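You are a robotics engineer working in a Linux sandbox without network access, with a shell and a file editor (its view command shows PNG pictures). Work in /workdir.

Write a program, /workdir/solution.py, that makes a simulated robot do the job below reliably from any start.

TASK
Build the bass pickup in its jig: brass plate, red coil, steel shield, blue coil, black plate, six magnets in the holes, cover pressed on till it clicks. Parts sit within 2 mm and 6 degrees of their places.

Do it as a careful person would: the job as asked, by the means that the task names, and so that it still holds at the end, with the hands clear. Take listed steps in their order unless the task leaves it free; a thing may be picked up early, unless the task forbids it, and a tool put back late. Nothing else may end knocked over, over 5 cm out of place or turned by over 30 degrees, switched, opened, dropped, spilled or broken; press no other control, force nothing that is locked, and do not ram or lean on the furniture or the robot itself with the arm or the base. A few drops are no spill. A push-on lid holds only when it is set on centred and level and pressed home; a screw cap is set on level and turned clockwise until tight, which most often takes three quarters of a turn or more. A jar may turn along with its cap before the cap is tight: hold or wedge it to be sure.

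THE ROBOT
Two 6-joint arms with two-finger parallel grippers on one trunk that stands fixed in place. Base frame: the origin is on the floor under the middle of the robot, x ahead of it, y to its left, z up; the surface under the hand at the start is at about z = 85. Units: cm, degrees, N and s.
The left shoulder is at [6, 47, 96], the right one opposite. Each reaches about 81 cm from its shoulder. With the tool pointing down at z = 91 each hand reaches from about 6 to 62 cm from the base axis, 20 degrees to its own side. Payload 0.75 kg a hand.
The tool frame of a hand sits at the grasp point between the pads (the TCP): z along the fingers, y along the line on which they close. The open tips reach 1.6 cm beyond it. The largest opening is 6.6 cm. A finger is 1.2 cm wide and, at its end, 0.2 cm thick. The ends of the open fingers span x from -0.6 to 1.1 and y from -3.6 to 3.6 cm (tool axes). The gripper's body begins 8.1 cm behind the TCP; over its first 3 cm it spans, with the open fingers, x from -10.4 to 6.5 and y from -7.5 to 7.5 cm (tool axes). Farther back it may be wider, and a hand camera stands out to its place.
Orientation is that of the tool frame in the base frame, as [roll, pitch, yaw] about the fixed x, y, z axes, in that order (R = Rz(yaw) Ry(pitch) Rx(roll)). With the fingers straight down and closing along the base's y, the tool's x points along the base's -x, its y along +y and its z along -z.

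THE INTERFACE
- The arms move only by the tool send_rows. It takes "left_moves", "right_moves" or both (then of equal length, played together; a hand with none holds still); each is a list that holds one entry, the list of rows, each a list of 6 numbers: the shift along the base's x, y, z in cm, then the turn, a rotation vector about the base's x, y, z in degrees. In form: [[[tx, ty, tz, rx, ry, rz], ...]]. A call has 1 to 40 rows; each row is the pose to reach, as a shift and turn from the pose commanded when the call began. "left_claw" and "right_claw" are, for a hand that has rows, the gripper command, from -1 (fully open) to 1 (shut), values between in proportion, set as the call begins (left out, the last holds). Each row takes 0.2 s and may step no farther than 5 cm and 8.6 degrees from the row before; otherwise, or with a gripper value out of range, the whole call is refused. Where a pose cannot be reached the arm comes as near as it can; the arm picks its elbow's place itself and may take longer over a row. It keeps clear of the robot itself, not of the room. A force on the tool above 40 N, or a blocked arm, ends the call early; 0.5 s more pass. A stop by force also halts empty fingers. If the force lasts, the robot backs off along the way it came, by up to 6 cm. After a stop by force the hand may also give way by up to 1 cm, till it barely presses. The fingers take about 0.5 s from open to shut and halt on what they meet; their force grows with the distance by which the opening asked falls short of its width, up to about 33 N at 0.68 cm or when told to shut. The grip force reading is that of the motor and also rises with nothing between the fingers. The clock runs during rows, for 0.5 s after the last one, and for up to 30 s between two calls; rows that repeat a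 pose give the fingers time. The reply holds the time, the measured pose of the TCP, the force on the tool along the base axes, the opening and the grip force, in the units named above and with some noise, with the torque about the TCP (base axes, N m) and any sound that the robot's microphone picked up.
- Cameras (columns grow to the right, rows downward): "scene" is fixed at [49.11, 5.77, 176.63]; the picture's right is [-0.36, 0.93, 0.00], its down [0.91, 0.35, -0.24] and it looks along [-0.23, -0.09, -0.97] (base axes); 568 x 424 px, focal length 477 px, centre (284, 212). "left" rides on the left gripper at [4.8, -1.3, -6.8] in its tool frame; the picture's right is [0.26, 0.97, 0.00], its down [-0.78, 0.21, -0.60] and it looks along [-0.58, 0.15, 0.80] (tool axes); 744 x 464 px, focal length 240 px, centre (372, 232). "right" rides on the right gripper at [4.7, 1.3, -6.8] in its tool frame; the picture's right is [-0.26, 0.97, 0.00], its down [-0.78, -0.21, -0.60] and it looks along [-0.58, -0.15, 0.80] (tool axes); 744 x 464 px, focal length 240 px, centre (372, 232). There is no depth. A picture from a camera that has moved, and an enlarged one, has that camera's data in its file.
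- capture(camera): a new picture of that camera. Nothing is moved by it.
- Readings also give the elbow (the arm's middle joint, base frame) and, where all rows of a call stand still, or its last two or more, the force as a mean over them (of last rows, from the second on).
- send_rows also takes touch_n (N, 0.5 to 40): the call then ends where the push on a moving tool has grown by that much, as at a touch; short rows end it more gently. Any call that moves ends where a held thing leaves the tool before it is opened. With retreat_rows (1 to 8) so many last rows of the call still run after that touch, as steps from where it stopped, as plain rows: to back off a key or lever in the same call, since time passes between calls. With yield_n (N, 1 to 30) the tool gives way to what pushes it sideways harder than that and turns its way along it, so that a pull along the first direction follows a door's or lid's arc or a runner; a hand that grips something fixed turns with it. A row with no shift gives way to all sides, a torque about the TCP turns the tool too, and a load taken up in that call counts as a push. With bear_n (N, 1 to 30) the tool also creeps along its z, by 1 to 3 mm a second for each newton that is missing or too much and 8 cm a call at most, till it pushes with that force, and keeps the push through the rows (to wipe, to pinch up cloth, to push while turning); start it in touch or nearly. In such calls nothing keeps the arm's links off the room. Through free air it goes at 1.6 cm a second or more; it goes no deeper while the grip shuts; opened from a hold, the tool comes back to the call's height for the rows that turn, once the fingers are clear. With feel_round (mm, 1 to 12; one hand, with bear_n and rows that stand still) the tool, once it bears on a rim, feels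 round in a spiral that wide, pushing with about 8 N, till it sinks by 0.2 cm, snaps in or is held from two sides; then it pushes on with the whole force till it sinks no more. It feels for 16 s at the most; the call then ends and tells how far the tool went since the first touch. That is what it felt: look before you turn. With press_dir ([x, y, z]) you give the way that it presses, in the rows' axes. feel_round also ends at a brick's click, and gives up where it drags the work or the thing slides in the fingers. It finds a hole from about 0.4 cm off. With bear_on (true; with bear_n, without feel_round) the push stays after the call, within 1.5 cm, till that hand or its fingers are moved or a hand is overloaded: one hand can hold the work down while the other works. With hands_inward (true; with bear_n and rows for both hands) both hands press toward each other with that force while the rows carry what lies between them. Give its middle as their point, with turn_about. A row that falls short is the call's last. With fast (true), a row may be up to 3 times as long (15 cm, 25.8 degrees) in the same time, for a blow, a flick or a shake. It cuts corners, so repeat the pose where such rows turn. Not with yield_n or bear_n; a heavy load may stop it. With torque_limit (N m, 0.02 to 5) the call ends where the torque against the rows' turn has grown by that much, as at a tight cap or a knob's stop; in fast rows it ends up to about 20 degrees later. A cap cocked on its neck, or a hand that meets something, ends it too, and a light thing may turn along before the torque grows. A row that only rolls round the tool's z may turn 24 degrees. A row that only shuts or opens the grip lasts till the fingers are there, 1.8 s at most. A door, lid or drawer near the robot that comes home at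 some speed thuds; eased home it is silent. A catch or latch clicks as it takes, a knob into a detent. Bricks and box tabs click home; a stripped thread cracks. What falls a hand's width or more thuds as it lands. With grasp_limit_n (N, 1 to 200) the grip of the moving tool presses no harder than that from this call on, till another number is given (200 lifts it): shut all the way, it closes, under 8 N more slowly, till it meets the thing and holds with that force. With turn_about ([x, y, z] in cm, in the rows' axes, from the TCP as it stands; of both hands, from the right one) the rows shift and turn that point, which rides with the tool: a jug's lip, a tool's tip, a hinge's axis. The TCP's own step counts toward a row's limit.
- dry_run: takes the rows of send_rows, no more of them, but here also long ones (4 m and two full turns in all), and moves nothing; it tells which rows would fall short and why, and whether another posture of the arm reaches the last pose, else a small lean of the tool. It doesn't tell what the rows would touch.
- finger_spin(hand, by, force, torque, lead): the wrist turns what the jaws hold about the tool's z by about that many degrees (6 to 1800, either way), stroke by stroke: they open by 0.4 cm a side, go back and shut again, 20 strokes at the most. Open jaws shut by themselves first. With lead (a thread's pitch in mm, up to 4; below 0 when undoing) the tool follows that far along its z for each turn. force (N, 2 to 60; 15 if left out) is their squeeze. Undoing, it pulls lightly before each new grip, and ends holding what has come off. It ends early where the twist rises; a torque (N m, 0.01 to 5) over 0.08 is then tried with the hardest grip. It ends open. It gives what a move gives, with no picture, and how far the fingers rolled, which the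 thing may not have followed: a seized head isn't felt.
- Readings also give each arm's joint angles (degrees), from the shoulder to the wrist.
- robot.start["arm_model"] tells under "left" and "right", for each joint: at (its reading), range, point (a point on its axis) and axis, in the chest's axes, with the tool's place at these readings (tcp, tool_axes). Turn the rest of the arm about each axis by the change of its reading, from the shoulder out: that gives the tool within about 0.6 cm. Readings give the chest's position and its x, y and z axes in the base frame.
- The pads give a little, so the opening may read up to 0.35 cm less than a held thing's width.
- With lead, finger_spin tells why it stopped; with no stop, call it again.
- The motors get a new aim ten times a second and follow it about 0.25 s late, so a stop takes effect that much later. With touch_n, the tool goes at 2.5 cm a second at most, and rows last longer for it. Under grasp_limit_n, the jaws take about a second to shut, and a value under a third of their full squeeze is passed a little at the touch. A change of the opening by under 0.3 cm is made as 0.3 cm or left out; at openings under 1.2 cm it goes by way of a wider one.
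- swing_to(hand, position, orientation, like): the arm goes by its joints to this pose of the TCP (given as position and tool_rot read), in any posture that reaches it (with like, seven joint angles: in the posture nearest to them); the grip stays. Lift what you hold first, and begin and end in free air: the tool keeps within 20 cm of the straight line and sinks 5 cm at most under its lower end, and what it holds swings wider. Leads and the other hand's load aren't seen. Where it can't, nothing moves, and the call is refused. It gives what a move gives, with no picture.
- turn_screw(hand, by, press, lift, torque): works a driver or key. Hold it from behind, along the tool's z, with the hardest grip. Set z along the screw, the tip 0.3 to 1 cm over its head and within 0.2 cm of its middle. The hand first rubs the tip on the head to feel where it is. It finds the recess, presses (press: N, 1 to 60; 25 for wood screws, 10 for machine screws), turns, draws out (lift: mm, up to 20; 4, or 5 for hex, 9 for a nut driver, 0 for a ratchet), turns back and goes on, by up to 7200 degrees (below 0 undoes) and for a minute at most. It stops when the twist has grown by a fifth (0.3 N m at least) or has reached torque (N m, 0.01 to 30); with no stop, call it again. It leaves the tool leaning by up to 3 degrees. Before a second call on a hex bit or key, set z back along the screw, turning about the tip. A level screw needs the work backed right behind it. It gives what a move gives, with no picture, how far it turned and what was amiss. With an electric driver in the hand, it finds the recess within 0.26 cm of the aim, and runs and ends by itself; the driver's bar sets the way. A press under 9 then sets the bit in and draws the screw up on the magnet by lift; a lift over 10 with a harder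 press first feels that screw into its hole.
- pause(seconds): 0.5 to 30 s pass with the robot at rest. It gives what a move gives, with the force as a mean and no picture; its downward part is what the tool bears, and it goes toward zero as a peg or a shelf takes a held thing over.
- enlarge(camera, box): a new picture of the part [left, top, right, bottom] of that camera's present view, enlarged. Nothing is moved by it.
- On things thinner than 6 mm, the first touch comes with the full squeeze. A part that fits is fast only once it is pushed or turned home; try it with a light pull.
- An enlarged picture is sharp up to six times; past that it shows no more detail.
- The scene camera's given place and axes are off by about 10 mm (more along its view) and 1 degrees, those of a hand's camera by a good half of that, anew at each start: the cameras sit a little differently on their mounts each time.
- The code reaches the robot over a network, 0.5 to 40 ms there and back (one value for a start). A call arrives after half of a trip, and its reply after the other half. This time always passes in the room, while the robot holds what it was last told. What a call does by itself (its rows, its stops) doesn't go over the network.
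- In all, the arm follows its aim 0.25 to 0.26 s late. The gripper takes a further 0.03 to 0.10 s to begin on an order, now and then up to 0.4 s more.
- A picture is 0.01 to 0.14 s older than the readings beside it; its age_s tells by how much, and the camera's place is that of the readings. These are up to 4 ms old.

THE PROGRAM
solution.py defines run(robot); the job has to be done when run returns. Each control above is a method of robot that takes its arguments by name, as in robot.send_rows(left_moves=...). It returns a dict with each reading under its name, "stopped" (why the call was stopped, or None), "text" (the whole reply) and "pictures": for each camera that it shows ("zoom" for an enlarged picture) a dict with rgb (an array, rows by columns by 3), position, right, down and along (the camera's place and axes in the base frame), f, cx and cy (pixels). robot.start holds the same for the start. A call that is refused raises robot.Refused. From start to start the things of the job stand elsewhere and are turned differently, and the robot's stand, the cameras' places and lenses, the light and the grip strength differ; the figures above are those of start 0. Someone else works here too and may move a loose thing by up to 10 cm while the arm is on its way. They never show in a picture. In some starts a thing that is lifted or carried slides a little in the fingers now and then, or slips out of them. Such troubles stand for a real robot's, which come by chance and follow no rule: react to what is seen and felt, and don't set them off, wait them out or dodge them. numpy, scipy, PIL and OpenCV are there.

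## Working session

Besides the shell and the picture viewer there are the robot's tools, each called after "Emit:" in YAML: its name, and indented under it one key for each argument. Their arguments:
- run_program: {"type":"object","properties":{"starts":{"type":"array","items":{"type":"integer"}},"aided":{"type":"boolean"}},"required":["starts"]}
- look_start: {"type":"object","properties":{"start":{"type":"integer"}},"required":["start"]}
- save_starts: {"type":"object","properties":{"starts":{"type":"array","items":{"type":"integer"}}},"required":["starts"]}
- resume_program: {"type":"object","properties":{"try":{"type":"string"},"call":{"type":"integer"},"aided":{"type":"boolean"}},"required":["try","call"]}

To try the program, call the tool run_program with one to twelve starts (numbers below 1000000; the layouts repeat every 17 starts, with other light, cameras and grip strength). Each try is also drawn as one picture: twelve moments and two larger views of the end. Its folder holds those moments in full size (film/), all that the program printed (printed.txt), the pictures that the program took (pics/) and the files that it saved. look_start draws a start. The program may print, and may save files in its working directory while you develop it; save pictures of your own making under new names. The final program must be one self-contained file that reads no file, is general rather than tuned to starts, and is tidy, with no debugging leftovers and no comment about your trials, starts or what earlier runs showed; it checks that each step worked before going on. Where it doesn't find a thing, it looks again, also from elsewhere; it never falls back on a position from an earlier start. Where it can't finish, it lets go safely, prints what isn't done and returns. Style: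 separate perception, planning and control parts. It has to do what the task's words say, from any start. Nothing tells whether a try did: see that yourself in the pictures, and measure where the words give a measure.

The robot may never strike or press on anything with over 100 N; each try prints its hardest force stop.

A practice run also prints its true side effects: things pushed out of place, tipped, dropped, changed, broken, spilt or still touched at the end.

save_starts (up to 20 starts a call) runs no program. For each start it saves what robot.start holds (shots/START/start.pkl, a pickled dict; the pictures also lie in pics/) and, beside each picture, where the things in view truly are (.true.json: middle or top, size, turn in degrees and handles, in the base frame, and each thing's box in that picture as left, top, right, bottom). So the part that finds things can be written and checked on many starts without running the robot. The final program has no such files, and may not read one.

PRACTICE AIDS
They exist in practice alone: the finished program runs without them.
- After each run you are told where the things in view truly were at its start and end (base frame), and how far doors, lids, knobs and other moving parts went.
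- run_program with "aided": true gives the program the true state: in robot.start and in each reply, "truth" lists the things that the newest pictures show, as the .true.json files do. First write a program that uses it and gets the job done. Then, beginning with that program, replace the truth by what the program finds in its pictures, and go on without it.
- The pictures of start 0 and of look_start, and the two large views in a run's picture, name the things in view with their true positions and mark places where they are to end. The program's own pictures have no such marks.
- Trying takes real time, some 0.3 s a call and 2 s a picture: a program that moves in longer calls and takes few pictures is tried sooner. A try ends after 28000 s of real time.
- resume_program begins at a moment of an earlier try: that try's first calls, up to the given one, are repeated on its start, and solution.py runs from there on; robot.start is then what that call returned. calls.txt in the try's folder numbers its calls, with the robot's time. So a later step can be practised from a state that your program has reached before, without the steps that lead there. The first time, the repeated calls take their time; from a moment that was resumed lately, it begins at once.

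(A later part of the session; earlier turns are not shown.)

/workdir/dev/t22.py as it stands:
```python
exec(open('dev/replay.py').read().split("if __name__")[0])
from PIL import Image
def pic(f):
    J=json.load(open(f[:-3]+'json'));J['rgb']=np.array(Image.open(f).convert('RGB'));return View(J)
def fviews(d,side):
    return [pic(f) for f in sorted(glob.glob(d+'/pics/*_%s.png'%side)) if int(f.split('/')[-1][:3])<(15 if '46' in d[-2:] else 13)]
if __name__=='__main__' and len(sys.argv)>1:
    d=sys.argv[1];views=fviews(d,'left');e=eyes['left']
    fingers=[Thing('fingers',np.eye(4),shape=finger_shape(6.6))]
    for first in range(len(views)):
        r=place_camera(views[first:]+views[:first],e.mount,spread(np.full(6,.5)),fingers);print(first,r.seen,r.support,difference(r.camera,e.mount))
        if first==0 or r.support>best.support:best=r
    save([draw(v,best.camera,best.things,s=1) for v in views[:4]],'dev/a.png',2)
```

```bash
cd /workdir && cat src/f_plan.py src/g_arm.py
```

```text
# ======================================================================================
# Planning: how to hold each thing so that one arm can both take it and set it down.
# ======================================================================================

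# Distances of the wrist from the shoulder. In a strained arm the joints' friction reads as an overload.
COMFORTABLE, STRAINED, FARTHEST = 56.0, 57.3, 59.3
WRIST = np.array([0, 0, -20.0])  # in the tool frame
TIP = np.array([0.23, 0, 1.6])   # the middle of the fingertips, in the tool frame
TIP_HALF_WIDTH = 0.48


@dataclass
class Handling:
    """Heights of a thing's underside above its seat, and where the fingertips take it."""
    level: float      # of the seat above the jig's top
    entry: float      # where it meets the fences, the pins or the holes
    release: float    # where it is let go
    tips: float       # of the fingertips above its underside
    leeway: float     # how far it may be off sideways as it enters
    proud: float = 0.24  # where it counts as seated


HANDLING = {
    'brass plate': Handling(0.0, FENCE, 0.04, 0.1, 0.03),
    'red coil': Handling(0.5, 2.4, 0.1, 0.25, 0.05),
    'steel shield': Handling(1.5, 1.4, 0.25, -0.15, 0.05),
    'blue coil': Handling(1.7, 1.2, 0.1, 0.25, 0.05),
    'black plate': Handling(2.7, 0.2, 0.08, -0.06, 0.035),
    'magnet': Handling(0.5, 2.4, 1.4, 2.1, 0.05),
    'cover': Handling(0.5, 2.4, 0.4, 1.3, 0.06, proud=0.6),
}


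@dataclass
class Grip:
    side: str
    hold: np.ndarray  # the tool's pose in the thing's frame
    take_yaw: float   # the thing looks the same turned by these, where it lies and where it goes
    seat_yaw: float
    cost: float


def pointing_down(position, yaw=0.0, tilt=0.0):
    """A tool pose with the fingers down, their tips swung by the tilt toward the yaw's direction."""
    return pose(position, turn([0, 0, yaw]) @ turn([0, -tilt, 0]) @ np.diag([-1.0, 1, -1]))


def tips_at(position, yaw=0.0, tilt=0.0):
    """The same, with the fingertips' lowest corner at the position's height."""
    return raised(pointing_down(position, yaw, tilt), TIP_HALF_WIDTH * np.sin(np.radians(tilt))) @ pose(-TIP)


def spun(frame, yaw):
    return frame @ flat_pose((0, 0, 0), yaw)


def outward_yaw(frame, shoulder, round_thing):
    """The turn that leaves a thing looking the same and its x pointing most nearly away from the shoulder."""
    away = frame[:2, 3] - shoulder[:2]
    yaw = wrap(np.degrees(np.arctan2(away[1], away[0])) - yaw_of(frame))
    return yaw if round_thing else 180.0 * (abs(yaw) > 90)


def stretch(tool, shoulder):
    return norm(apply(raised(tool, 0.5), WRIST) - shoulder)


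def plan_grip(frames, spots, shoulders, round_thing):
    """The arm and the least tilted hold, with the fingertips at one of the spots, that reach the frames."""
    grips = []
    for side, shoulder in shoulders.items():
        yaws = [outward_yaw(frame, shoulder, round_thing) for frame in frames]
        for tilt in range(10 * round_thing, 41, 2):
            for spot in spots:
                hold = tips_at(spot, 0, tilt)
                reach = max(stretch(spun(frame, yaw) @ hold, shoulder) for frame, yaw in zip(frames, yaws))
                if reach < FARTHEST:
                    cost = (tilt + max(0, tilt - 30) - 4 * spot[0] + 0.1 * reach
                            + 8 * max(0.0, reach - COMFORTABLE) + 40 * max(0.0, reach - STRAINED))
                    grips.append(Grip(side, hold, yaws[0], yaws[-1], cost))
    if not grips:
        raise Trouble('it is out of reach')
    return min(grips, key=lambda grip: grip.cost)


def plan_transfer(thing, seat, shoulders):
    magnet = thing.name == 'magnet'
    tips = max(HANDLING[thing.name].tips, BENCH - thing.frame[2, 3])
    spots = [(-back, 0, tips) for back in ([0.0] if magnet else [1.5, 2.0, 2.5])]
    return plan_grip([thing.frame, seat], spots, shoulders, magnet)


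def plan_vantages(things):
    """Hands and poses from which to look over the bench; the first four show the middle of it."""
    x, y = np.median([thing.frame[:2, 3] for thing in things], axis=0) if things else (48.0, 0.0)
    places = [('left', -13, 4, 17), ('left', -9, 4, 12), ('right', -13, -6, 17), ('right', -9, -6, 12),
              ('right', -7, -20, 16), ('right', -20, -16, 18), ('right', -4, -8, 16),
              ('left', -7, 16, 16), ('left', -20, 10, 18), ('left', -4, 4, 16)]
    return [(side, pointing_down([x + ahead, y + aside, BENCH + height], 0, 10))
            for side, ahead, aside, height in places]


def end_heights(frame, shape, seat):
    """How high above the seat the two ends of a shape at that pose are."""
    return apply(inverse(seat) @ frame, np.outer([1, -1], [shape.size[0] / 2, 0, 0]))[:, 2]


# ======================================================================================
# Control, part 1: one arm with soft, sticking joints and readings that are somewhat off.
# ======================================================================================

JOINTS = [0, 1, 3, 4, 5, 6]
# How far a joint's aim has to lead it before it slides, toward lower and toward higher angles.
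PLAY = np.array([[-0.15, -1.45, -0.33, -0.1, -0.13, -0.18], [0.15, 0.9, 0.33, 0.1, 0.13, 0.18]])
# The torques read at the shoulder and the elbow at the two ends of their play.
SLIDING_TORQUE = {1: (4.9, -1.9), 2: (2.3, -1.4)}
FULL_OPENING = 6.6


class Kinematics:
    def __init__(self, model, chest):
        self.zero = np.array(model['at'])[JOINTS]
        self.range = np.array(model['range'])[JOINTS]
        self.points = apply(chest, model['point'])[JOINTS]
        axes = np.array(model['axis'])[JOINTS] @ chest[:3, :3].T
        self.axes = axes / np.linalg.norm(axes, axis=1)[:, None]
        self.home = chest @ pose(model['tcp'], Rotation.from_matrix(np.array(model['tool_axes']).T).as_matrix())
        self.shoulder = self.points[1]

    def forward(self, joints):
        """The tool's pose, and its shift and turn for one degree of each joint."""
        frame, axes, points = np.eye(4), [], []
        for axis, point, angle in zip(self.axes, self.points, joints - self.zero):
            axes.append(frame[:3, :3] @ axis)
            points.append(apply(frame, point))
            rotation = turn(axis * angle)
            frame = frame @ pose(point - rotation @ point, rotation)
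        frame = frame @ self.home
        return frame, np.c_[np.radians(np.cross(axes, frame[:3, 3] - np.array(points))), axes].T

    def solve(self, goal, joints):
        """The joint angles near the given ones that bring the tool to the goal, or None."""
        joints = np.array(joints, float)
        for _ in range(60):
            frame, jacobian = self.forward(joints)
            error = difference(goal, frame)
            if norm(error) < 1e-3:
                return joints if np.all((joints > self.range[:, 0]) & (joints < self.range[:, 1])) else None
            step = np.linalg.solve(jacobian.T @ jacobian + 1e-6 * np.eye(6), jacobian.T @ error)
            joints += step / max(1, np.abs(step).max() / 15)
        return None


class Calibration:
    """Kalman filter for how the true tool pose differs from the one that is read.

    Its state holds an offset for each joint, a fixed shift, and a shift and turn that hold only nearby.
    """

    NEARBY = np.array([0.12, 0.12, 0.1, 0.5, 0.5, 0.4])
    UNKNOWN = np.r_[1.5, 0.6, 0.8, 3.0, 3.0, 3.0, 2.2, 2.2, 0.6, NEARBY]

    def __init__(self, kinematics):
        self.kinematics = kinematics
        self.state = np.zeros(15)
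        self.covariance = spread(self.UNKNOWN)

    def tool(self, joints):
        frame, jacobian = self.kinematics.forward(joints + self.state[:6])
        return moved(frame, self.state[9:] + np.r_[self.state[6:9], 0, 0, 0]), jacobian

    def joints(self, tool, near):
        goal = moved(tool, -self.state[9:] - np.r_[self.state[6:9], 0, 0, 0])
        joints = self.kinematics.solve(goal, near + self.state[:6])
        return None if joints is None else joints - self.state[:6]

    def travelled(self, joint_change):
        keep = np.r_[np.ones(9), np.full(6, np.exp(-norm(joint_change) / 60))]
        self.state *= keep
        self.covariance = self.covariance * np.outer(keep, keep)
        self.covariance[9:, 9:] += spread(self.NEARBY) * (1 - keep[-1] ** 2)

    def unsettle(self):
        self.covariance[9:, 9:] += spread(2 * self.NEARBY)

    def distrust(self):
        self.covariance += spread(self.UNKNOWN / 2)

    def camera(self, joints, mount):
        """The pose expected of a camera on the tool, its covariance, and its change with the state."""
        tool, jacobian = self.tool(joints)
        camera = tool @ mount
        lever = np.eye(6)
        lever[:3, 3:] = np.radians(np.cross(np.eye(3), camera[:3, 3] - tool[:3, 3])).T
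        slopes = lever @ np.c_[jacobian, np.eye(6)[:, :3], np.eye(6)]
        return camera, slopes @ self.covariance @ slopes.T + spread(np.repeat([0.01, 0.05], 3)), slopes

    def learn(self, joints, mount, result):
        camera, covariance, slopes = self.camera(joints, mount)
        gain = self.covariance @ slopes.T @ np.linalg.inv(covariance)
        for _ in range(2):
            self.state += gain @ difference(result.camera, camera)
            camera = self.tool(joints)[0] @ mount
        self.covariance -= gain @ (covariance - result.covariance) @ gain.T


class Arm:
    """Moves the true tool, making up for the play of the joints."""

    def __init__(self, robot, side):
        self.robot, self.side = robot, side
        chest = pose(robot.start['chest position'], np.array(robot.start['chest axes']).T)
        self.kinematics = Kinematics(robot.start['arm_model'][side], chest)
        self.calibration = Calibration(self.kinematics)
        self.read(robot.start)
        self.lead = np.zeros(6)  # where each joint's aim lies within its play
        self.strain = 0.0        # how much of the latest descent failed to come about

    @property
    def aim(self):
        return self.joints + self.lead

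    @property
    def tool(self):
        return self.calibration.tool(self.joints)[0]

    @property
    def shoulder(self):
        return self.kinematics.shoulder + self.calibration.state[6:9]

    @property
    def blocked(self):
        return self.strain > 0.5

    def reading(self, name):
        return self.reply[f'{self.side}_{name}']

    def read(self, reply):
        """Take in a reply, fitting the joint angles to the tool pose, which is read more finely than they are."""
        self.reply = reply
        self.opening = self.reading('opening')
        joints = np.array(self.reading('joint angles'))[JOINTS]
        rotation = Rotation.from_euler('xyz', self.reading('tool_rot'), degrees=True).as_matrix()
        frame, jacobian = self.kinematics.forward(joints)
        weights = np.repeat([8.0, 1.0], 3)
        weighted = weights[:, None] * jacobian
        error = weights * difference(pose(self.reading('position'), rotation), frame)
        self.joints = joints + np.linalg.solve(weighted.T @ weighted + 0.3 * np.eye(6), weighted.T @ error)

    def feel_lead(self):
        """Where the motors' torques plainly tell of another lead than the one reckoned, believe them."""
        frame, jacobian = self.kinematics.forward(self.joints)
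        force = np.array(self.reading('force'))
        moment = self.reading('torque') + np.cross(frame[:3, :3] @ WRIST / 100, force)
        torques = jacobian.T @ np.r_[np.degrees(force) / 100, moment]
        for joint, ends in SLIDING_TORQUE.items():
            felt = np.interp(-torques[joint], -np.array(ends), PLAY[:, joint])
            if abs(felt - self.lead[joint]) > 0.2 + 0.12 * np.ptp(PLAY[:, joint]):
                self.lead[joint] = felt

    def send(self, aims, opening=None, **options):
        """Run through the aims, given as joint angles."""
        before, pushed, origin = self.joints, aims[-1] - self.aim, self.kinematics.forward(self.aim)[0]
        rows = [difference(self.kinematics.forward(aim)[0], origin).tolist() for aim in aims]
        options[f'{self.side}_moves'] = [rows]
        if opening is not None:
            options[f'{self.side}_claw'] = float(np.clip(1 - 2 * opening / FULL_OPENING, -1, 1))
        try:
            self.read(self.robot.send_rows(**options))
        except self.robot.Refused as refusal:
            raise Trouble(f'a move was refused: {refusal}') from refusal
        slid = self.joints - before
        self.calibration.travelled(slid)
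        self.lead = np.clip(self.lead + pushed - slid * ((np.abs(slid) < 0.1) | (slid * pushed < 0)), *PLAY)
        self.feel_lead()
        self.strain = 0.0
        if self.reply['stopped'] and 'bear_n' not in options:
            raise Trouble(f"the {self.side} hand was stopped: {self.reply['stopped']}")

    def nudge(self, steps, **options):
        """Shift and turn the commanded pose by each of the steps, whatever the arm makes of it."""
        commanded = self.kinematics.forward(self.aim)[0]
        self.send([self.solve(moved(commanded, step), self.aim) for step in steps], **options)

    def solve(self, goal, near):
        joints = self.kinematics.solve(goal, near)
        if joints is None:
            raise Trouble(f'the {self.side} hand cannot get there')
        return joints

    def grip(self, opening, rows=3, **options):
        self.send([self.aim] * rows, opening, **options)

    def drawn_in(self, frame):
        """The tool pose, brought nearer to the shoulder if it would strain the arm more than it is now."""
        inward = self.shoulder - apply(frame, WRIST)
        limit = max(STRAINED, norm(self.shoulder - apply(self.tool, WRIST)))
        return moved(frame, max(0.0, 1 - limit / norm(inward)) * inward * [1, 1, 0])

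    def path(self, goals, pace):
        """Joint angles along straight lines through the goals."""
        path, start = [self.joints], self.tool
        for goal in goals:
            change = difference(goal, start)
            count = int(np.ceil(max(norm(change[:3]) / pace, norm(change[3:]) / 6.5, 1e-6)))
            for share in np.arange(1, count + 1) / count:
                joints = self.calibration.joints(self.drawn_in(moved(start, change * share)), path[-1])
                if joints is None:
                    raise Trouble(f'the {self.side} hand cannot get there')
                path.append(joints)
            start = goal
        return path

    def move(self, *goals, opening=None, pace=3.0):
        """Go through the goals, arriving within a millimetre or two once the arm's sag there is known."""
        path, aims, lead = self.path(goals, pace), [], self.lead
        for here, there in zip(path, path[1:]):
            change = there - here
            wanted = np.where(np.abs(change) > 0.04, np.where(change > 0, PLAY[1], PLAY[0]), lead)
            if abs(wanted[1] - lead[1]) > 0.5:
                aims.append(here + np.r_[lead[0], wanted[1], lead[2:]])
            lead = wanted
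            aims.append(there + lead)
        aims.append(aims[-1])
        for first in range(0, len(aims), 40):
            self.send(aims[first:first + 40], opening)
        self.lead = lead
        self.feel_lead()

    def slide(self, point, goal, pace=0.5):
        """Bring a point of the tool to the goal by shifts alone, which the arm follows more finely than turns."""
        joints, aim, lead, aims = self.joints, self.aim, self.lead, []
        start = apply(self.tool, point)
        count = int(np.ceil(norm(goal - start) / pace + 1e-6))
        for share in np.arange(1, count + 1) / count:
            tool, jacobian = self.calibration.tool(joints)
            response = jacobian[:3] + np.radians(np.cross(jacobian[3:].T, tool[:3, :3] @ point)).T
            wanted = start + share * (goal - start) - apply(tool, point)
            commanded, jacobian = self.kinematics.forward(aim)
            per_shift = np.linalg.inv(jacobian)[:, :3]
            shift = wanted.copy()
            for _ in range(80):
                strained = lead + per_shift @ shift
                shift += 0.4 * (wanted - response @ (strained - np.clip(strained, *PLAY)))
            after = self.solve(moved(commanded, shift), aim)
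            strained = lead + after - aim
            aim, lead = after, np.clip(strained, *PLAY)
            joints = joints + strained - lead
            aims.append(aim)
        strain, drop = self.strain, start[2] - goal[2]
        self.send(aims + [aim])
        sunk = start[2] - apply(self.tool, point)[2]
        if drop > -0.5 and (sunk < 0.6 * drop or drop < 0.1):
            self.strain = max(0.0, strain + drop - sunk)
```

```bash
cd /workdir && cat src/h_hand.py src/i_job.py
```

```text
# ======================================================================================
# Control, part 2: a hand that takes things and sets them down, guided by its camera.
# ======================================================================================

CRUISE = BENCH + 7.5  # nothing on the way reaches up to this height


class Hand:
    def __init__(self, robot, side, stock):
        self.arm = Arm(robot, side)
        self.eye = Eye(robot, self.arm)
        self.stock = stock
        self.outward = 1 if side == 'left' else -1
        self.origin = None  # where the held thing was taken from

    @property
    def holding(self):
        held = self.eye.held
        return held is not None and abs(self.arm.opening - held.shape.size[1] + 0.1) < 0.35

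    @property
    def held_frame(self):
        return self.arm.tool @ self.eye.held.frame

    def parking(self, out=42):
        return pointing_down([27, self.outward * out, BENCH + 21])

    def look(self, *focus):
        if self.eye.held and not self.holding:
            raise Trouble(f'the {self.eye.held.name} slipped out')
        return self.eye.look(self.stock.things, focus)

    def calibrate(self):
        """Go aside, noting on the way how the camera sees the fingers."""
        views = [self.eye.view]
        for outs in ((24, 33, 42), (20, 30, 42)):
            for out in outs:
                self.arm.move(self.parking(out))
                views.append(self.eye.capture())
            if self.eye.find_mount(views):
                return
        raise Trouble(f'the {self.arm.side} camera does not show its fingers')

    def travel(self, goal, opening=None):
        """Go up, across and down; a wide turn leads through the heading away from the shoulder."""
        start = self.arm.tool
        below = self.eye.held.frame[:3, 3] if self.eye.held else TIP
        over = [raised(frame, max(0.0, CRUISE - apply(frame, below)[2])) for frame in (start, goal)]
        change = difference(over[1], over[0])
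        if norm(change[3:]) > 120:
            yaw = outward_yaw(spun(start, 180), self.arm.shoulder, True)
            over.insert(1, moved(over[0], np.r_[change[:3] / 2, 0, 0, -yaw]))
        self.arm.move(*over, goal, opening=opening)

    def rise(self, height):
        self.arm.slide(TIP, apply(self.arm.drawn_in(raised(self.arm.tool, height)), TIP), pace=0.75)

    def settle(self, local, goal, leeway, depth_leeway, turn_leeway=np.inf, tries=4):
        """Steer a frame that rides on the tool to the goal, by the readings."""
        arm = self.arm
        for _ in range(tries):
            error = difference(goal, arm.tool @ local)
            askew = norm(error[3:] * [0.4, 0.4, 1]) > turn_leeway
            if arm.blocked or norm(error[:2]) < leeway and abs(error[2]) < depth_leeway and not askew:
                return
            target = raised(goal, -error[2]) if 0 < error[2] < depth_leeway else goal
            if askew:
                arm.move(target @ inverse(local), pace=1.0)
            else:
                arm.slide(local[:3, 3], target[:3, 3])

    def sink(self, local, goal, stride=0.4):
        """Lower a frame that rides on the tool to the goal in short steps, unless it is blocked."""
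        arm, point = self.arm, local[:3, 3]
        for _ in range(16):
            error = goal[:3, 3] - apply(arm.tool, point)
            if arm.blocked or error[2] > -0.04:
                return
            arm.slide(point, apply(arm.tool, point) + np.r_[0.5 * error[:2], max(error[2], -stride) - 0.02])

    def confirm(self, thing):
        """Make sure that the thing is where it is thought to be."""
        self.look(thing)
        if thing.support < 0.75:
            rests = () if thing.name == 'magnet' else rests_of(thing.name)
            others = [flat_pose([*thing.frame[:2, 3], rest], yaw_of(thing.frame)) for rest in rests
                      if abs(rest - thing.frame[2, 3]) > 0.2]
            self.eye.look_closer(thing, [thing.frame] + others, self.stock.things)
        if not thing.shown:
            raise Missing(thing)

    def take(self, thing, grip):
        arm, local = self.arm, inverse(grip.hold)
        thing.frame = spun(thing.frame, grip.take_yaw)
        clear = max(0.4, thing.shape.blocks[0][1][2] - apply(grip.hold, TIP)[2])
        self.travel(raised(thing.frame @ grip.hold, clear + 5.0), opening=FULL_OPENING)
        self.confirm(thing)
        arm.move(raised(thing.frame @ grip.hold, clear + 1.8), opening=thing.shape.size[1] + 1.6)
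        self.settle(local, raised(thing.frame, clear + 0.7), 0.25, 0.4, 1.0)
        self.confirm(thing)
        self.settle(local, raised(thing.frame, clear), 0.15, 0.3, tries=2)
        self.sink(local, raised(thing.frame, 0.3), stride=0.8)
        self.sink(local, thing.frame, stride=0.2)
        if difference(thing.frame, arm.tool @ local)[2] < -0.35:
            raise Trouble(f'the fingers do not get down beside the {thing.name}')
        arm.grip(0, rows=4)
        self.eye.held = Thing(thing.name, inverse(arm.tool) @ thing.frame, GRASPED)
        if not self.holding:
            self.eye.held = None
            arm.grip(thing.shape.size[1] + 1.6)
            raise Trouble(f'the fingers missed the {thing.name}')
        self.origin = thing.frame
        self.stock.remove(thing)
        self.stock.stir()
        self.rise(3.0)

    def wiggle(self, seat):
        """Rub the held thing to and fro over its seat, so that it drops in."""
        sways = [(0.55, 0), (-0.55, 0), (0, 0.45), (0, -0.45), (0.3, 0.3), (-0.3, -0.3), (0, 0)]
        self.arm.nudge([seat[:3, :2] @ sway for sway in sways for _ in range(2)])

    def enter(self, seat_of, handling, offset):
        """Line the held thing up and lower it a little way in; gives how high its ends still are."""
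        held = self.eye.held
        self.settle(held.frame, raised(seat_of(), handling.entry + 1.0), 0.25, 0.4, 0.35)
        self.settle(held.frame, raised(seat_of(), handling.entry + 0.45), 0.15, 0.25, tries=2)
        if not self.look() or self.stock.jig_astray:
            raise Lost('the jig is not seen where it should be')
        if not held.shown:
            raise Trouble(f'the {held.name} cannot be made out in the fingers')
        seat = seat_of() @ pose(offset)
        self.settle(held.frame, raised(seat, handling.entry + 0.15), handling.leeway, 0.09, tries=7)
        begun = raised(seat, max(handling.release, handling.entry - 0.6))
        self.sink(held.frame, begun, stride=0.3)
        self.look()
        if held.name == 'brass plate' and end_heights(self.held_frame, held.shape, begun).max() > 0.2:
            self.wiggle(seat)
            self.sink(held.frame, begun)
            self.look()
        return end_heights(self.held_frame, held.shape, begun)

    def insert(self, seat_of, handling):
        """Bring the held thing down into its seat, trying a little to the side where it catches."""
        held, offset = self.eye.held, np.zeros(3)
        self.travel(raised(seat_of(), handling.entry + 3.0) @ inverse(held.frame))
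        for attempt in range(6):
            self.look()
            heights = self.enter(seat_of, handling, offset)
            if heights.max() < 0.25:
                self.sink(held.frame, raised(seat_of(), handling.release))
                return
            self.rise(1.8)
            offset = 0.06 * attempt ** 0.3 * turn([0, 0, 100 * (attempt - 1)]) @ [np.sign(heights[1] - heights[0]), 0, 0]
        raise Lost(f'the {held.name} does not go into its place')

    def release(self):
        """Open the fingers a little; gives the thing, where it was let go."""
        thing = Thing(self.eye.held.name, self.held_frame, RELEASED)
        self.eye.held = None
        self.stock.add(thing)
        self.arm.grip(thing.shape.size[1] + 0.7)
        return thing

    def put_back(self):
        """Set the held thing down where it was taken from."""
        held = self.eye.held
        self.travel(raised(self.origin, 3.0) @ inverse(held.frame))
        self.look()
        self.settle(held.frame, raised(self.origin, 1.2), 0.05, 0.2, 1.0, tries=7)
        self.sink(held.frame, raised(self.origin, 0.05))
        self.release()

    def withdraw(self):
        self.rise(2.5)
        self.arm.move(raised(self.arm.tool, 2.0), opening=FULL_OPENING)

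    def clear(self):
        """Get the hand empty and up from the work."""
        if self.holding:
            self.put_back()
        self.eye.held = None
        if self.arm.opening < FULL_OPENING - 0.5:
            self.withdraw()

    def press(self, spot, opening, forces):
        """Press down at a tool pose, ever harder; tells whether something was heard to snap home."""
        self.travel(raised(spot, 3.0), opening=opening)
        self.look()
        self.settle(np.eye(4), raised(spot, 0.7), 0.1, 0.25, 1.5)
        snapped = False
        for force in forces:
            if not snapped:
                self.arm.nudge([np.zeros(3)] * 10, bear_n=force, press_dir=[0, 0, -1])
                snapped = any(sound in self.arm.reply['text'] for sound in ('snap', 'click'))
        self.arm.move(raised(self.arm.tool, 5.0))
        return snapped


# ======================================================================================
# The job.
# ======================================================================================

LAYERS = ('brass plate', 'red coil', 'steel shield', 'blue coil', 'black plate')
ATTEMPTS = 8


class Job:
    def __init__(self, robot):
        self.robot = robot
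        self.stock = Stock()
        self.hands = {side: Hand(robot, side, self.stock) for side in ('left', 'right')}
        self.hand = None      # the one that is over the bench
        self.overhead = None  # the scene camera's corrected pose
        self.vantages = []
        self.to_do = [*LAYERS, *['magnet'] * len(HOLES), 'cover', 'pressing the cover home']

    @property
    def shoulders(self):
        return {side: hand.arm.shoulder for side, hand in self.hands.items()}

    def use(self, side):
        """Leave the room over the bench to this hand, or to none."""
        if self.hand not in (None, self.hands.get(side)):
            self.hand.travel(self.hand.parking(), opening=FULL_OPENING)
        self.hand = self.hands.get(side)
        return self.hand

    def survey(self):
        """Find what is missing with the scene camera, then check it all and search on with the hands' cameras."""
        stock, sights, searched = self.stock, [], 0
        self.use(None)
        scene = View(self.robot.capture(camera='scene')['pictures']['scene'])
        stock.proven = {thing for thing in stock.things if not thing.loose}
        first = 'jig' not in stock.named
        stock.guess_missing(scene, scene.camera if first else self.overhead)
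        if first:
            self.overhead = stock.gauge(scene)
            self.vantages = plan_vantages(stock.named.values())
        for count, (side, vantage) in enumerate(self.vantages, 1):
            hand = self.use(side)
            hand.travel(vantage)
            if hand.look():
                sights.append((hand.eye.view, hand.eye.camera))
                stock.review(*sights[-1])
            if count >= 4:
                stock.prove_missing(sights[searched:])
                searched = len(sights)
                if not stock.unproven:
                    break
        stock.conclude(sights)

    def seat(self, name, along=0.0):
        """Where a part belongs, lined up with the last layer that was built in."""
        jig = self.stock.named['jig']
        top = ([jig] + self.stock.built[:len(LAYERS)])[-1]
        yaw = yaw_of(jig.frame) + wrap(yaw_of(top.frame) - yaw_of(jig.frame), 180)
        return flat_pose([*top.frame[:2, 3], BENCH + JIG_TOP + HANDLING[name].level], yaw) @ pose([along, 0, 0])

    def locate(self, name):
        """The loose part of that name; the steel shield is known only beside the black plate."""
        stock = self.stock
        needed = {'magnet': ['magnet rack'], 'steel shield': GREYS}.get(name, [name])
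        if not set(stock.named) >= {'jig', *needed} or name == 'magnet' and not stock.magnets:
            self.survey()
        for other in ('jig', *needed):
            if other not in stock.named:
                raise Trouble(f'the {other} is not to be found')
        if name != 'magnet':
            return stock.named[name]
        if not stock.magnets:
            raise Trouble('no magnet is left in the rack')
        return max(stock.magnets, key=lambda magnet: magnet.frame[1, 3])

    def inspect(self, thing, seat):
        """Look at a thing that should now lie in its seat; tells whether it does."""
        eye, handling = self.hand.eye, HANDLING[thing.name]
        thing.frame, thing.doubt = seat, RELEASED
        self.hand.look(thing)
        if thing.support < 0.7:
            eye.look_closer(thing, [raised(seat, handling.entry / 2)], self.stock.things)
        heights = end_heights(thing.frame, thing.shape, seat)
        if heights.mean() < -0.25 if thing.name == 'magnet' else likeness(eye.view, eye.camera, thing) < 0.3:
            thing.support = 0.0  # these were the edges of what lies below
        aside = norm(difference(thing.frame, seat)[:2])
        if self.stock.jig_astray or not thing.shown or aside > 0.25 or heights.max() > handling.proud:
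            return False
        others = [other for other in self.stock.things if other is not thing]
        thing.frame = place_thing(eye.view, eye.camera, Thing(thing.name, seat, ROUGH / 6), others).frame
        return True

    def press(self, thing, forces):
        magnet = thing.name == 'magnet'
        grip = plan_grip([thing.frame], [(0, 0, thing.shape.blocks[0][1][2])], self.shoulders, magnet)
        opening = 0.0 if magnet else thing.shape.size[1] - 1.1
        return self.use(grip.side).press(spun(thing.frame, grip.take_yaw) @ grip.hold, opening, forces)

    def transfer(self, thing, along):
        grip = plan_transfer(thing, self.seat(thing.name, along), self.shoulders)
        hand = self.use(grip.side)

        def seat_of():
            return spun(self.seat(thing.name, along), grip.seat_yaw)

        hand.take(thing, grip)
        try:
            hand.insert(seat_of, HANDLING[thing.name])
        except Trouble:
            if hand.holding or not covers(self.stock.named['jig'], hand.held_frame[:3, 3]):
                raise
        thing = hand.release()
        seated = self.inspect(thing, seat_of())
        hand.withdraw()
        seated = seated or self.inspect(thing, seat_of())
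        if not seated and thing.shown and thing.name != 'brass plate':
            self.press(thing, [6])
            seated = self.inspect(thing, seat_of())
        if not thing.shown:
            raise Missing(thing)
        if not seated:
            raise Trouble(f'the {thing.name} did not settle in its place')
        self.stock.build_in(thing)

    def install(self, name, along):
        self.transfer(self.locate(name), along)

    def close_cover(self):
        cover = self.stock.built[-1]
        if not self.press(cover, [16, 24, 30]):
            raise Trouble('the cover did not click')

    def recover(self, trouble):
        """Empty the hand, and drop the beliefs that the trouble has put in doubt."""
        if self.hand:
            self.hand.clear()
        if isinstance(trouble, Missing):
            self.stock.lose(trouble.thing)
        if isinstance(trouble, Lost):
            self.use(None)
            self.stock.forget()
            for hand in self.hands.values():
                hand.arm.calibration.distrust()

    def persist(self, step, *arguments):
        """Carry out the next step, making a fresh start whenever it goes wrong."""
        last_trouble = None
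        for _ in range(ATTEMPTS):
            try:
                self.recover(last_trouble)
                step(*arguments)
                self.to_do.pop(0)
                return
            except Trouble as trouble:
                print(f'Trying again, as {trouble}.')
                last_trouble = trouble
        raise Trouble(f'{ATTEMPTS} attempts at one step failed')

    def build(self):
        for hand in self.hands.values():
            hand.calibrate()
        for name in LAYERS:
            self.persist(self.install, name, 0.0)
        for along in sorted(HOLES, key=lambda along: -self.seat('magnet', along)[1, 3]):
            self.persist(self.install, 'magnet', along)
        self.persist(self.install, 'cover', 0.0)
        self.persist(self.close_cover)

    def stand_back(self):
        for _ in range(3):
            try:
                if self.hand:
                    self.hand.clear()
                self.use(None)
            except Trouble as trouble:
                print(f'The hand is not clear yet, as {trouble}.')


def run(robot):
    job = Job(robot)
    try:
        job.build()
        print('The pickup is built.')
    except Trouble as trouble:
        print(f"Giving up, as {trouble}. Not done: {', '.join(job.to_do)}.")
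    job.stand_back()
```

```bash
cd /workdir && cat src/d_scene.py dev/hooks.py; ls runs | tail -20; cat dev/t23.py
```

```text
# ======================================================================================
# Perception, part 2: finding a thing anywhere on the bench, by its outline and colour.
# ======================================================================================

PLAN_CORNER, PLAN_SIZE, PLAN_SCALE = np.array([14.0, -52.0]), np.array([58, 100]), 4
# The ranges of warmth (red over blue) and rosiness (red and blue over green) of each top.
TINTS = {
    'jig': ((0.08, 0.6), (-0.2, 0.1)),
    'magnet rack': ((0.1, 0.6), (-0.15, 0.15)),
    'cover': ((-0.03, 0.3), (-0.25, 0.03)),
    'blue coil': ((-1.0, -0.2), (-0.15, 0.25)),
    'red coil': ((0.15, 1.0), (0.11, 1.0)),
    'brass plate': ((0.06, 1.0), (-1.0, -0.02)),
    'black plate': ((-0.15, 0.25), (-0.08, 0.09)),
    'steel shield': ((-0.15, 0.25), (-0.08, 0.09)),
}
FURNISHINGS = ('jig', 'magnet rack')
GREYS = ('black plate', 'steel shield')  # alike but for their brightness


def plan_of(view, camera, height):
    """The edges in the level plane at that height, as if seen from straight above."""
    cells = np.mgrid[:PLAN_SIZE[0] * PLAN_SCALE, :PLAN_SIZE[1] * PLAN_SCALE].T
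    pixels = view.project(np.dstack([PLAN_CORNER + cells / PLAN_SCALE, np.full(cells.shape[:2], height)]), camera)
    shown = cv2.erode(view.shows(pixels).astype(np.uint8), np.ones((3, 3), np.uint8))
    return edge_field(edge_contrast(view.sample(view.rgb, pixels)) * shown[..., None], 0.6)


def candidates(view, camera, shape, foot, count=12):
    """The level poses at which the shape's top edges match best, each with its score."""
    edges = shape.edges[(shape.edges[:, [5, 11]] == 0).all(axis=1) & (np.abs(shape.edges[:, 10] - 1) < 0.5)]
    lengthwise = np.abs(edges[:, 3]) > 0.9999
    weights = np.where(lengthwise, 0.4 / lengthwise.sum(), 0.6 / np.sum(~lengthwise))[:, None]
    half = int(np.hypot(edges[:, 0], edges[:, 1]).max() * PLAN_SCALE) + 2
    plan = np.pad(plan_of(view, camera, foot + np.median(edges[:, 2])), ((half, half), (half, half), (0, 0)))
    yaws, scores = np.arange(0, 180, 110 // max(half, 25)), []
    for yaw in yaws:
        rotation = turn([0, 0, yaw])[:2, :2]
        cells = np.round(edges[:, :2] @ rotation.T * PLAN_SCALE).astype(int) + half
        template = np.zeros((2 * half + 1, 2 * half + 1, 2), np.float32)
        np.add.at(template, (cells[:, 1], cells[:, 0]), weights * doubled(edges[:, 6:8] @ rotation.T))
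        scores.append(cv2.matchTemplate(plan, template, cv2.TM_CCORR))
    best, turned, found = np.max(scores, axis=0), np.argmax(scores, axis=0), []
    for _ in range(count):
        _, score, _, (column, row) = cv2.minMaxLoc(best)
        place = PLAN_CORNER + np.array([column, row]) / PLAN_SCALE
        found.append((score, flat_pose([*place, foot], yaws[turned[row, column]])))
        cv2.circle(best, (column, row), int(2.5 * PLAN_SCALE), -1, -1)
    return found


def colours_along(view, camera, thing, across):
    """Warmth, rosiness and brightness along two lines, that far to each side of the thing's middle."""
    length, height = thing.shape.size[0], thing.shape.blocks[0][1][2]
    points = [[x, side * across, height] for x in np.linspace(-0.4, 0.4, 16) * length for side in (-1, 1)]
    pixels = view.project(apply(thing.frame, points), camera)
    red, green, blue = view.sample(view.rgb, pixels[None])[0, view.shows(pixels)].astype(float).T
    light = np.max([red, green, blue], axis=0)
    return (red - blue) / (light + 40), (red - 2 * green + blue) / (light + 40), light


def likeness(view, camera, thing):
    """How far the colours on a thing and around it are as they should be, from 0 to 1."""
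    warmth, rosiness, _ = colours_along(view, camera, thing, 0.97)
    if len(warmth) < 8:
        return 0.0
    (coldest, warmest), (greenest, rosiest) = TINTS[thing.name]
    share = np.mean((coldest < warmth) & (warmth < warmest) & (greenest < rosiness) & (rosiness < rosiest))
    if thing.name in FURNISHINGS:
        around = colours_along(view, camera, thing, thing.shape.size[1] / 2 + 0.8)[0]
        share *= np.mean(np.r_[around < np.median(warmth) - 0.1, 1])
    return share


def convincing(view, camera, thing):
    """Whether the edges and the colours in a close view bear out a thing that was fitted to it."""
    enough = 0.75 if thing.name in FURNISHINGS else 0.6  # their plain outlines are easily mistaken
    return thing.seen > 100 and thing.support > enough and likeness(view, camera, thing) > 0.3


def brightness(sights, thing):
    """How bright a thing's top is beside the whole picture, over the views that show it."""
    shares = [colours_along(view, camera, thing, 0.97)[2] / view.rgb.mean() for view, camera in sights]
    return np.median(np.concatenate(shares))


def covers(thing, point, margin=0.0):
    """Whether the point lies over or under the thing."""
    return bool(np.all(np.abs(apply(inverse(thing.frame), point)[:2]) < thing.shape.size[:2] / 2 + margin))


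def side_by_side(thing, other):
    relative = inverse(other.frame) @ thing.frame
    return abs(relative[0, 3]) < 2.5 and abs(relative[1, 3]) < 34 and abs(wrap(yaw_of(relative), 180)) < 10


def rests_of(name):
    """The heights at which a thing may lie, the likeliest first."""
    return (BENCH,) if name in FURNISHINGS else (BENCH + RAIL_TOP, BENCH)


def search(view, camera, name, foot, taken):
    """What looks most like the named thing, lying level at that height and on nothing taken."""
    best, least = None, 0.2
    for score, frame in candidates(view, camera, SHAPES[name], foot):
        thing = Thing(name, frame, (0.3, 0.3, 0, 0, 0, 2))
        if any(side_by_side(thing, other) for other in taken if other.name not in FURNISHINGS):
            score *= 1.5  # parts most likely still lie in a row in their rack
        if score > least and not any(covers(other, frame[:3, 3], 1.0) for other in taken):
            thing = fit([view], camera, spread(np.zeros(6)), [thing], reaches=(2, 1.5)).things[0]
            score *= likeness(view, camera, thing)
            if score > least:
                best, least = thing, score
    return best


def search_nearby(view, camera, name, frames, others):
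    """The best fit of a thing near any of the frames; the first of them, and lying level, is the likeliest."""
    best = None
    for doubt in [ROUGH] + [ASTRAY] * (name not in FURNISHINGS):
        for frame in frames:
            found = place_thing(view, camera, Thing(name, frame, doubt), others)
            found.doubt = doubt
            if best is None or found.shown and found.support > best.support + 0.08 and found.frame[2, 3] > BENCH - 0.2:
                best = found
    return best


def search_closely(view, camera, name, known):
    """The named thing, if a close view leaves no doubt of it."""
    guesses = [search(view, camera, name, foot, known) for foot in rests_of(name)]
    best = search_nearby(view, camera, name, [guess.frame for guess in guesses if guess], known)
    return best if best and convincing(view, camera, best) and (best.doubt is ROUGH or best.support > 0.7) else None


# ---- dev hooks ----
import pickle,os,time,re
np.set_printoptions(precision=2,suppress=True,linewidth=220)
LOG=[];NL=[0];TRUTH=[None];NC=[0];OUT=open('trace.txt','w');SUM=[]
def say(*a):OUT.write(' '.join(str(x) for x in a)+'\n');OUT.flush()
_print=print
def print(*a):say('##',*a);_print('c%d'%NC[0],*a)
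_look=Eye.look
def look(self,things,focus=(),**k):
    pre=dict(loose=[t.loose for t in things],things=[(t.name,t.frame,t.doubt) for t in things],focus=[things.index(f) for f in focus if f in things],held=self.held and (self.held.name,self.held.frame,self.held.doubt),state=self.arm.calibration.state.copy(),cov=self.arm.calibration.covariance.copy(),mount=self.mount,side=self.arm.side,opening=self.arm.opening)
    was=self.arm.tool
    ok=_look(self,things,focus,**k);NL[0]+=1
    a=self.arm
    s='  L%d c%d %s ok=%d d=%s'%(NL[0],NC[0],a.side[0],ok,difference(a.tool,was))
    s+=' '+' '.join('%s:%d/%d'%(t.name[:3],t.seen,100*t.support) for t in things if t.seen>100 and(t.support<.6 or t.name=='jig' or t.name=='black plate' and not t.loose) or t in focus)
    if self.held:s+=' held %d/%d %s'%(self.held.seen,100*self.held.support,difference(self.held.frame,pre['held'][1]))
    for t in focus:
        if t in things:s+=' moved %s'%difference(t.frame,pre['things'][things.index(t)][1])
    say(s)
    v=self.view
    pre.update(q=a.joints,n=NL[0],png=cv2.imencode('.png',v.rgb)[1],camera=v.camera,f=v.focal,c=v.centre,post=[(t.name,t.frame) for t in things],sup=[(t.seen,t.support) for t in things],postheld=self.held and self.held.frame,tool=a.tool,truth=TRUTH[0])
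    pickle.dump(pre,open('look%03d.pkl'%NL[0],'wb'))
    return ok
Eye.look=look
_lc=Eye.look_closer
def lc(self,thing,*a):
    f=thing.frame;_lc(self,thing,*a);say('  closer',thing.name,'%d/%d'%(thing.seen,100*thing.support),difference(thing.frame,f))
Eye.look_closer=lc
_send=Arm.send
def send(self,aims,opening=None,**o):
    b=(self.aim.copy(),self.joints.copy(),self.lead.copy())
    try:_send(self,aims,opening,**o)
    finally:
        LOG.append(dict(side=self.side,before=b,aims=np.array(aims),q=self.joints,lead=self.lead,f=self.reading('force'),m=self.reading('torque'),t=self.reply['time'],text=self.reply['text'],c=NC[0]))
        x='|'.join(l for l in self.reply['text'].split('\n') if not l.startswith(('left_','right_','chest','time','left joints allow','right joints allow')))
        x=re.sub(r'stops so far: \d+, the hardest at \d+ N\|?','',x)
        if x or o:say('  !! c%d'%NC[0],o.get('bear_n',''),self.reply['stopped'],x)
        if opening==0:say('  shut: opening %.2f force %.1f'%(self.opening,self.reading('grasp_force')))
Arm.send=send
def _steer(name):
    f=getattr(Hand,name)
    def g(self,local,goal,*a,**k):
        n=len(LOG);f(self,local,goal,*a,**k);say('  '+name,*a[:1],'n=%d'%(len(LOG)-n),difference(goal,self.arm.tool@local),'B'*int(self.arm.blocked))
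    setattr(Hand,name,g)
_steer('settle');_steer('sink')
def _wrap(C,name,res=False):
    f=getattr(C,name)
    def g(self,*a,**k):
        if not res:say('==',name,*[x.name if isinstance(x,Thing) else '%s tilt %.0f'%(x.side,180-lean_of(x.hold)) if isinstance(x,Grip) else '' for x in a],'c%d t=%d'%(NC[0],LOG[-1]['t']))
        r=f(self,*a,**k)
        if res:say('=>',name,r,difference(a[0].frame,a[1]) if name=='inspect' else '')
        if name=='take':SUM.append(' '+a[0].name[:3]+':')
        if name=='enter':SUM.append('x' if r.max()>=.25 else 'o')
        if name=='wiggle':SUM.append('w')
        if name=='inspect' and not r:SUM.append('!')
        return r
    setattr(C,name,g)
for n in('take','insert','press','wiggle','put_back'):_wrap(Hand,n)
_wrap(Job,'survey');_wrap(Hand,'enter',True);_wrap(Job,'inspect',True)
_con=Stock.conclude
def con(self,sights):
    say('  unproven',self.unproven,'views',len(sights));_con(self,sights)
    say('  stock',' '.join('%s%s'%(t.name[:3],t.frame[:3,3].round(1)) for t in self.named.values()),[round(brightness(sights,self.named[n]),2) for n in GREYS if n in self.named])
Stock.conclude=con
class Proxy:
    def __init__(s,r):s.r=r;s.start=r.start;s.Refused=r.Refused
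    def __getattr__(s,n):
        def f(**k):
            o=getattr(s.r,n)(**k);NC[0]+=1
            if n=='capture':
                TRUTH[0]=o.get('truth')
                if NC[0]<3:say(list(o))
            return o
        return f
_run=run
def run(robot):
    try:_run(Proxy(robot))
    finally:pickle.dump(LOG,open('log.pkl','wb'));_print(''.join(SUM))
017_start14
017_start18
017_start27
017_start8
018_start27
018_start36
018_start37
018_start38
018_start40
018_start41
018_start43
018_start45
019_start46
019_start47
019_start48
019_start49
019_start50
019_start51
019_start52
019_start53
exec(open('dev/t22.py').read().split("if __name__=='__main__' and len(sys.argv)>1")[0])
fingers=[Thing('fingers',np.eye(4),shape=finger_shape(6.6))]
for d in sys.argv[1:]:
  for side in ('left','right'):
    views=fviews(d,side)[:4];e=eyes[side]
    out=[]
    for sd in (.5,.8):
        t0=time.time();rs=[place_camera(views[f:]+views[:f],e.mount,spread([sd]*3+[.5]*3),fingers) for f in range(len(views))];r=max(rs,key=lambda r:r.support)
        out.append('%s %.1fs'%(np.array([x.support for x in rs]),time.time()-t0))
    print(d[-2:],side[0],*out,difference(r.camera,e.mount))
```

```bash
cd /workdir && cat dev/t22.py | head -40; cat dev/common.py; cat dev/an26.py; cat dev/tr.py
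```

```text
exec(open('dev/replay.py').read().split("if __name__")[0])
from PIL import Image
def pic(f):
    J=json.load(open(f[:-3]+'json'));J['rgb']=np.array(Image.open(f).convert('RGB'));return View(J)
def fviews(d,side):
    return [pic(f) for f in sorted(glob.glob(d+'/pics/*_%s.png'%side)) if int(f.split('/')[-1][:3])<(15 if '46' in d[-2:] else 13)]
if __name__=='__main__' and len(sys.argv)>1:
    d=sys.argv[1];views=fviews(d,'left');e=eyes['left']
    fingers=[Thing('fingers',np.eye(4),shape=finger_shape(6.6))]
    for first in range(len(views)):
        r=place_camera(views[first:]+views[:first],e.mount,spread(np.full(6,.5)),fingers);print(first,r.seen,r.support,difference(r.camera,e.mount))
        if first==0 or r.support>best.support:best=r
    save([draw(v,best.camera,best.things,s=1) for v in views[:4]],'dev/a.png',2)
import sys,pickle,json,time,glob
def src(*names):
    return '\n'.join(open(f).read() for n in names for f in sorted(glob.glob('/workdir/src/%s*.py'%n)))
def draw(view,camera,things,blockers=(),s=2,gamma=1):
    im=cv2.resize((255*(view.rgb/255.)**gamma).astype(np.uint8),None,fx=s,fy=s,interpolation=cv2.INTER_CUBIC)
    for t in things:
        e=visible_edges(view,camera,t,list(things)+list(blockers))
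        if not len(e[0]): continue
        pts,off,w,_=measure(view,camera,t.frame,e,2)
        for p,o,ww in zip(view.project(pts,camera),off,w/e[2]):
            c=(0,255,0) if abs(o)<1 and ww>.3 else (255,0,255)
            cv2.circle(im,(int((p[0]*s-.5)*16),int((p[1]*s-.5)*16)),12,c,-1,cv2.LINE_AA,4)
    return im
def save(ims,fn,cols=2):
    h=max(i.shape[0] for i in ims);w=max(i.shape[1] for i in ims)
    ims=[np.pad(i,((0,h-i.shape[0]),(0,w-i.shape[1]),(0,0))) for i in ims]
    ims+= [0*ims[0]]*(-len(ims)%cols)
    cv2.imwrite(fn,np.vstack([np.hstack(ims[k:k+cols]) for k in range(0,len(ims),cols)])[:,:,::-1])
def truth(i):
    T={}
    for c in ['scene','left','right']:
        for t in json.load(open(f'/workdir/shots/{i}/pics/000_{c}.true.json'))['things']: T[(t['name'],tuple(t['centre']))]=t
    out=[]
    for t in T.values():
        n={'pole magnet':'magnet','pickup cover':'cover','pickup parts rack':'parts rack'}.get(t['name'],t['name'])
        if n in SHAPES: out.append(Thing(n,flat_pose([t['centre'][0],t['centre'][1],t['foot_top_z'][0]],t['yaw'])))
    return out
def truth_of(lst):
    out=[]
    for t in lst:
        n={'pole magnet':'magnet','pickup cover':'cover','pickup parts rack':'parts rack'}.get(t['name'],t['name'])
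        if n in SHAPES: out.append(Thing(n,flat_pose([t['centre'][0],t['centre'][1],t['foot_top_z'][0]],t['yaw'])))
    return out
def compare(things,T):
    "similarity fit of estimate to truth"
    P=[(t,min((u for u in T if u.name==t.name or {u.name,t.name}=={'black plate','steel shield'}),key=lambda u:norm(u.frame[:2,3]-t.frame[:2,3]))) for t in things if t.name!='magnet' and any(u.name==t.name for u in T)]
    P=[(t,u) for t,u in P if norm(u.frame[:2,3]-t.frame[:2,3])<5.5]
    a=np.array([complex(*t.frame[:2,3]) for t,u in P]);b=np.array([complex(*u.frame[:2,3]) for t,u in P])
    k=np.vdot(b-b.mean(),a-a.mean())/np.vdot(b-b.mean(),b-b.mean());r=a-a.mean()-k*(b-b.mean())
    return 'scale %.3f yaw %.1f shift (%.1f %.1f) res '%(abs(k),np.angle(k,deg=True),(a-b).mean().real,(a-b).mean().imag)+' '.join('%s(%.2f %.2f)'%(t.name[:3],x.real,x.imag) for (t,u),x in zip(P,r))
# single-step replay of the entry looks: estimated minus true offset of the held thing from the stack
exec(open('dev/replay.py').read().split("if __name__=='__main__' and len(sys.argv)>3")[0])
import re,io,contextlib,collections
R=collections.defaultdict(list);rigid='rigid' in sys.argv
for d in [a for a in sys.argv[1:] if '/' in a]:
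  tr=open(d+'/trace.txt').read().split('\n')
  for i,l in enumerate(tr):
    if re.match(r'  settle 0.0[356]',l) and tr[i-1].startswith('  L'):
        n=int(re.search(r'L(\d+)',tr[i-1]).group(1));L=pickle.load(open(f'{d}/look{n:03d}.pkl','rb'));nm=L['held'][0]
        if nm in('brass plate',):continue
        T=L['truth'];st=[t for t in T if t['name'] in SHAPES and t['name']!=nm and t['name'] in [x[0] for x,lo in zip(L['things'],L['loose']) if not lo]]
        if not st:continue
        c=np.mean([t['centre'][:2] for t in st],0);tn={'magnet':'pole magnet','cover':'pickup cover'}.get(nm,nm)
        th=max((t for t in T if t['name']==tn),key=lambda t:t['centre'][2]);true=np.array(th['centre'][:2])-c
        things=[Thing(*t) for t in L['things']]
        for t,lo in zip(things,L['loose']):t.loose=lo
        lay=[t for t in things if not t.loose and t.name not in('jig','magnet')]
        if rigid:
            m=np.mean([t.frame[:2,3] for t in lay],0);y=np.mean([wrap(yaw_of(t.frame)-yaw_of(lay[0].frame),180) for t in lay])+yaw_of(lay[0].frame)
            for t in lay:t.frame=flat_pose([*m,t.frame[2,3]],y);t.doubt=np.zeros(6)
        with contextlib.redirect_stdout(io.StringIO()):things,e=replay(d,n,things)
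        def err(H,top,jig):
            r=np.r_[apply(H,[0,0,SHAPES[nm].size[2]/2])[:2]-top[:2,3]-true,0];return (jig[:3,:3].T@r)[:2]
        P=dict(L['post']);old=err(L['tool']@L['postheld'],P[lay[-1].name],P['jig']);new=err(e.arm.tool@e.held.frame,lay[-1].frame,P['jig'])
        R[nm].append(np.r_[old,new])
        if max(norm(old),norm(new))>.14:print(d[-2:],n,nm[:3],old,new)
for k,v in R.items():v=np.array(v);print(k,len(v),'rms old',np.sqrt((v**2).mean(0))[:2].round(3).tolist(),'new',np.sqrt((v**2).mean(0))[2:].round(3).tolist())
# tr.py rundir pattern k [lines]: trace from the k-th line matching the pattern
import sys,re
L=open(sys.argv[1]+'/trace.txt').read().split('\n');i=[n for n,l in enumerate(L) if re.search(sys.argv[2],l)][int(sys.argv[3])]
for l in L[i:i+int((sys.argv+[25])[4])]:print(re.sub(r' +',' ',l).replace('-0. ','0 ').replace('0. ','0 ').replace('0.]','0]').replace('0.','.')[:170])
```

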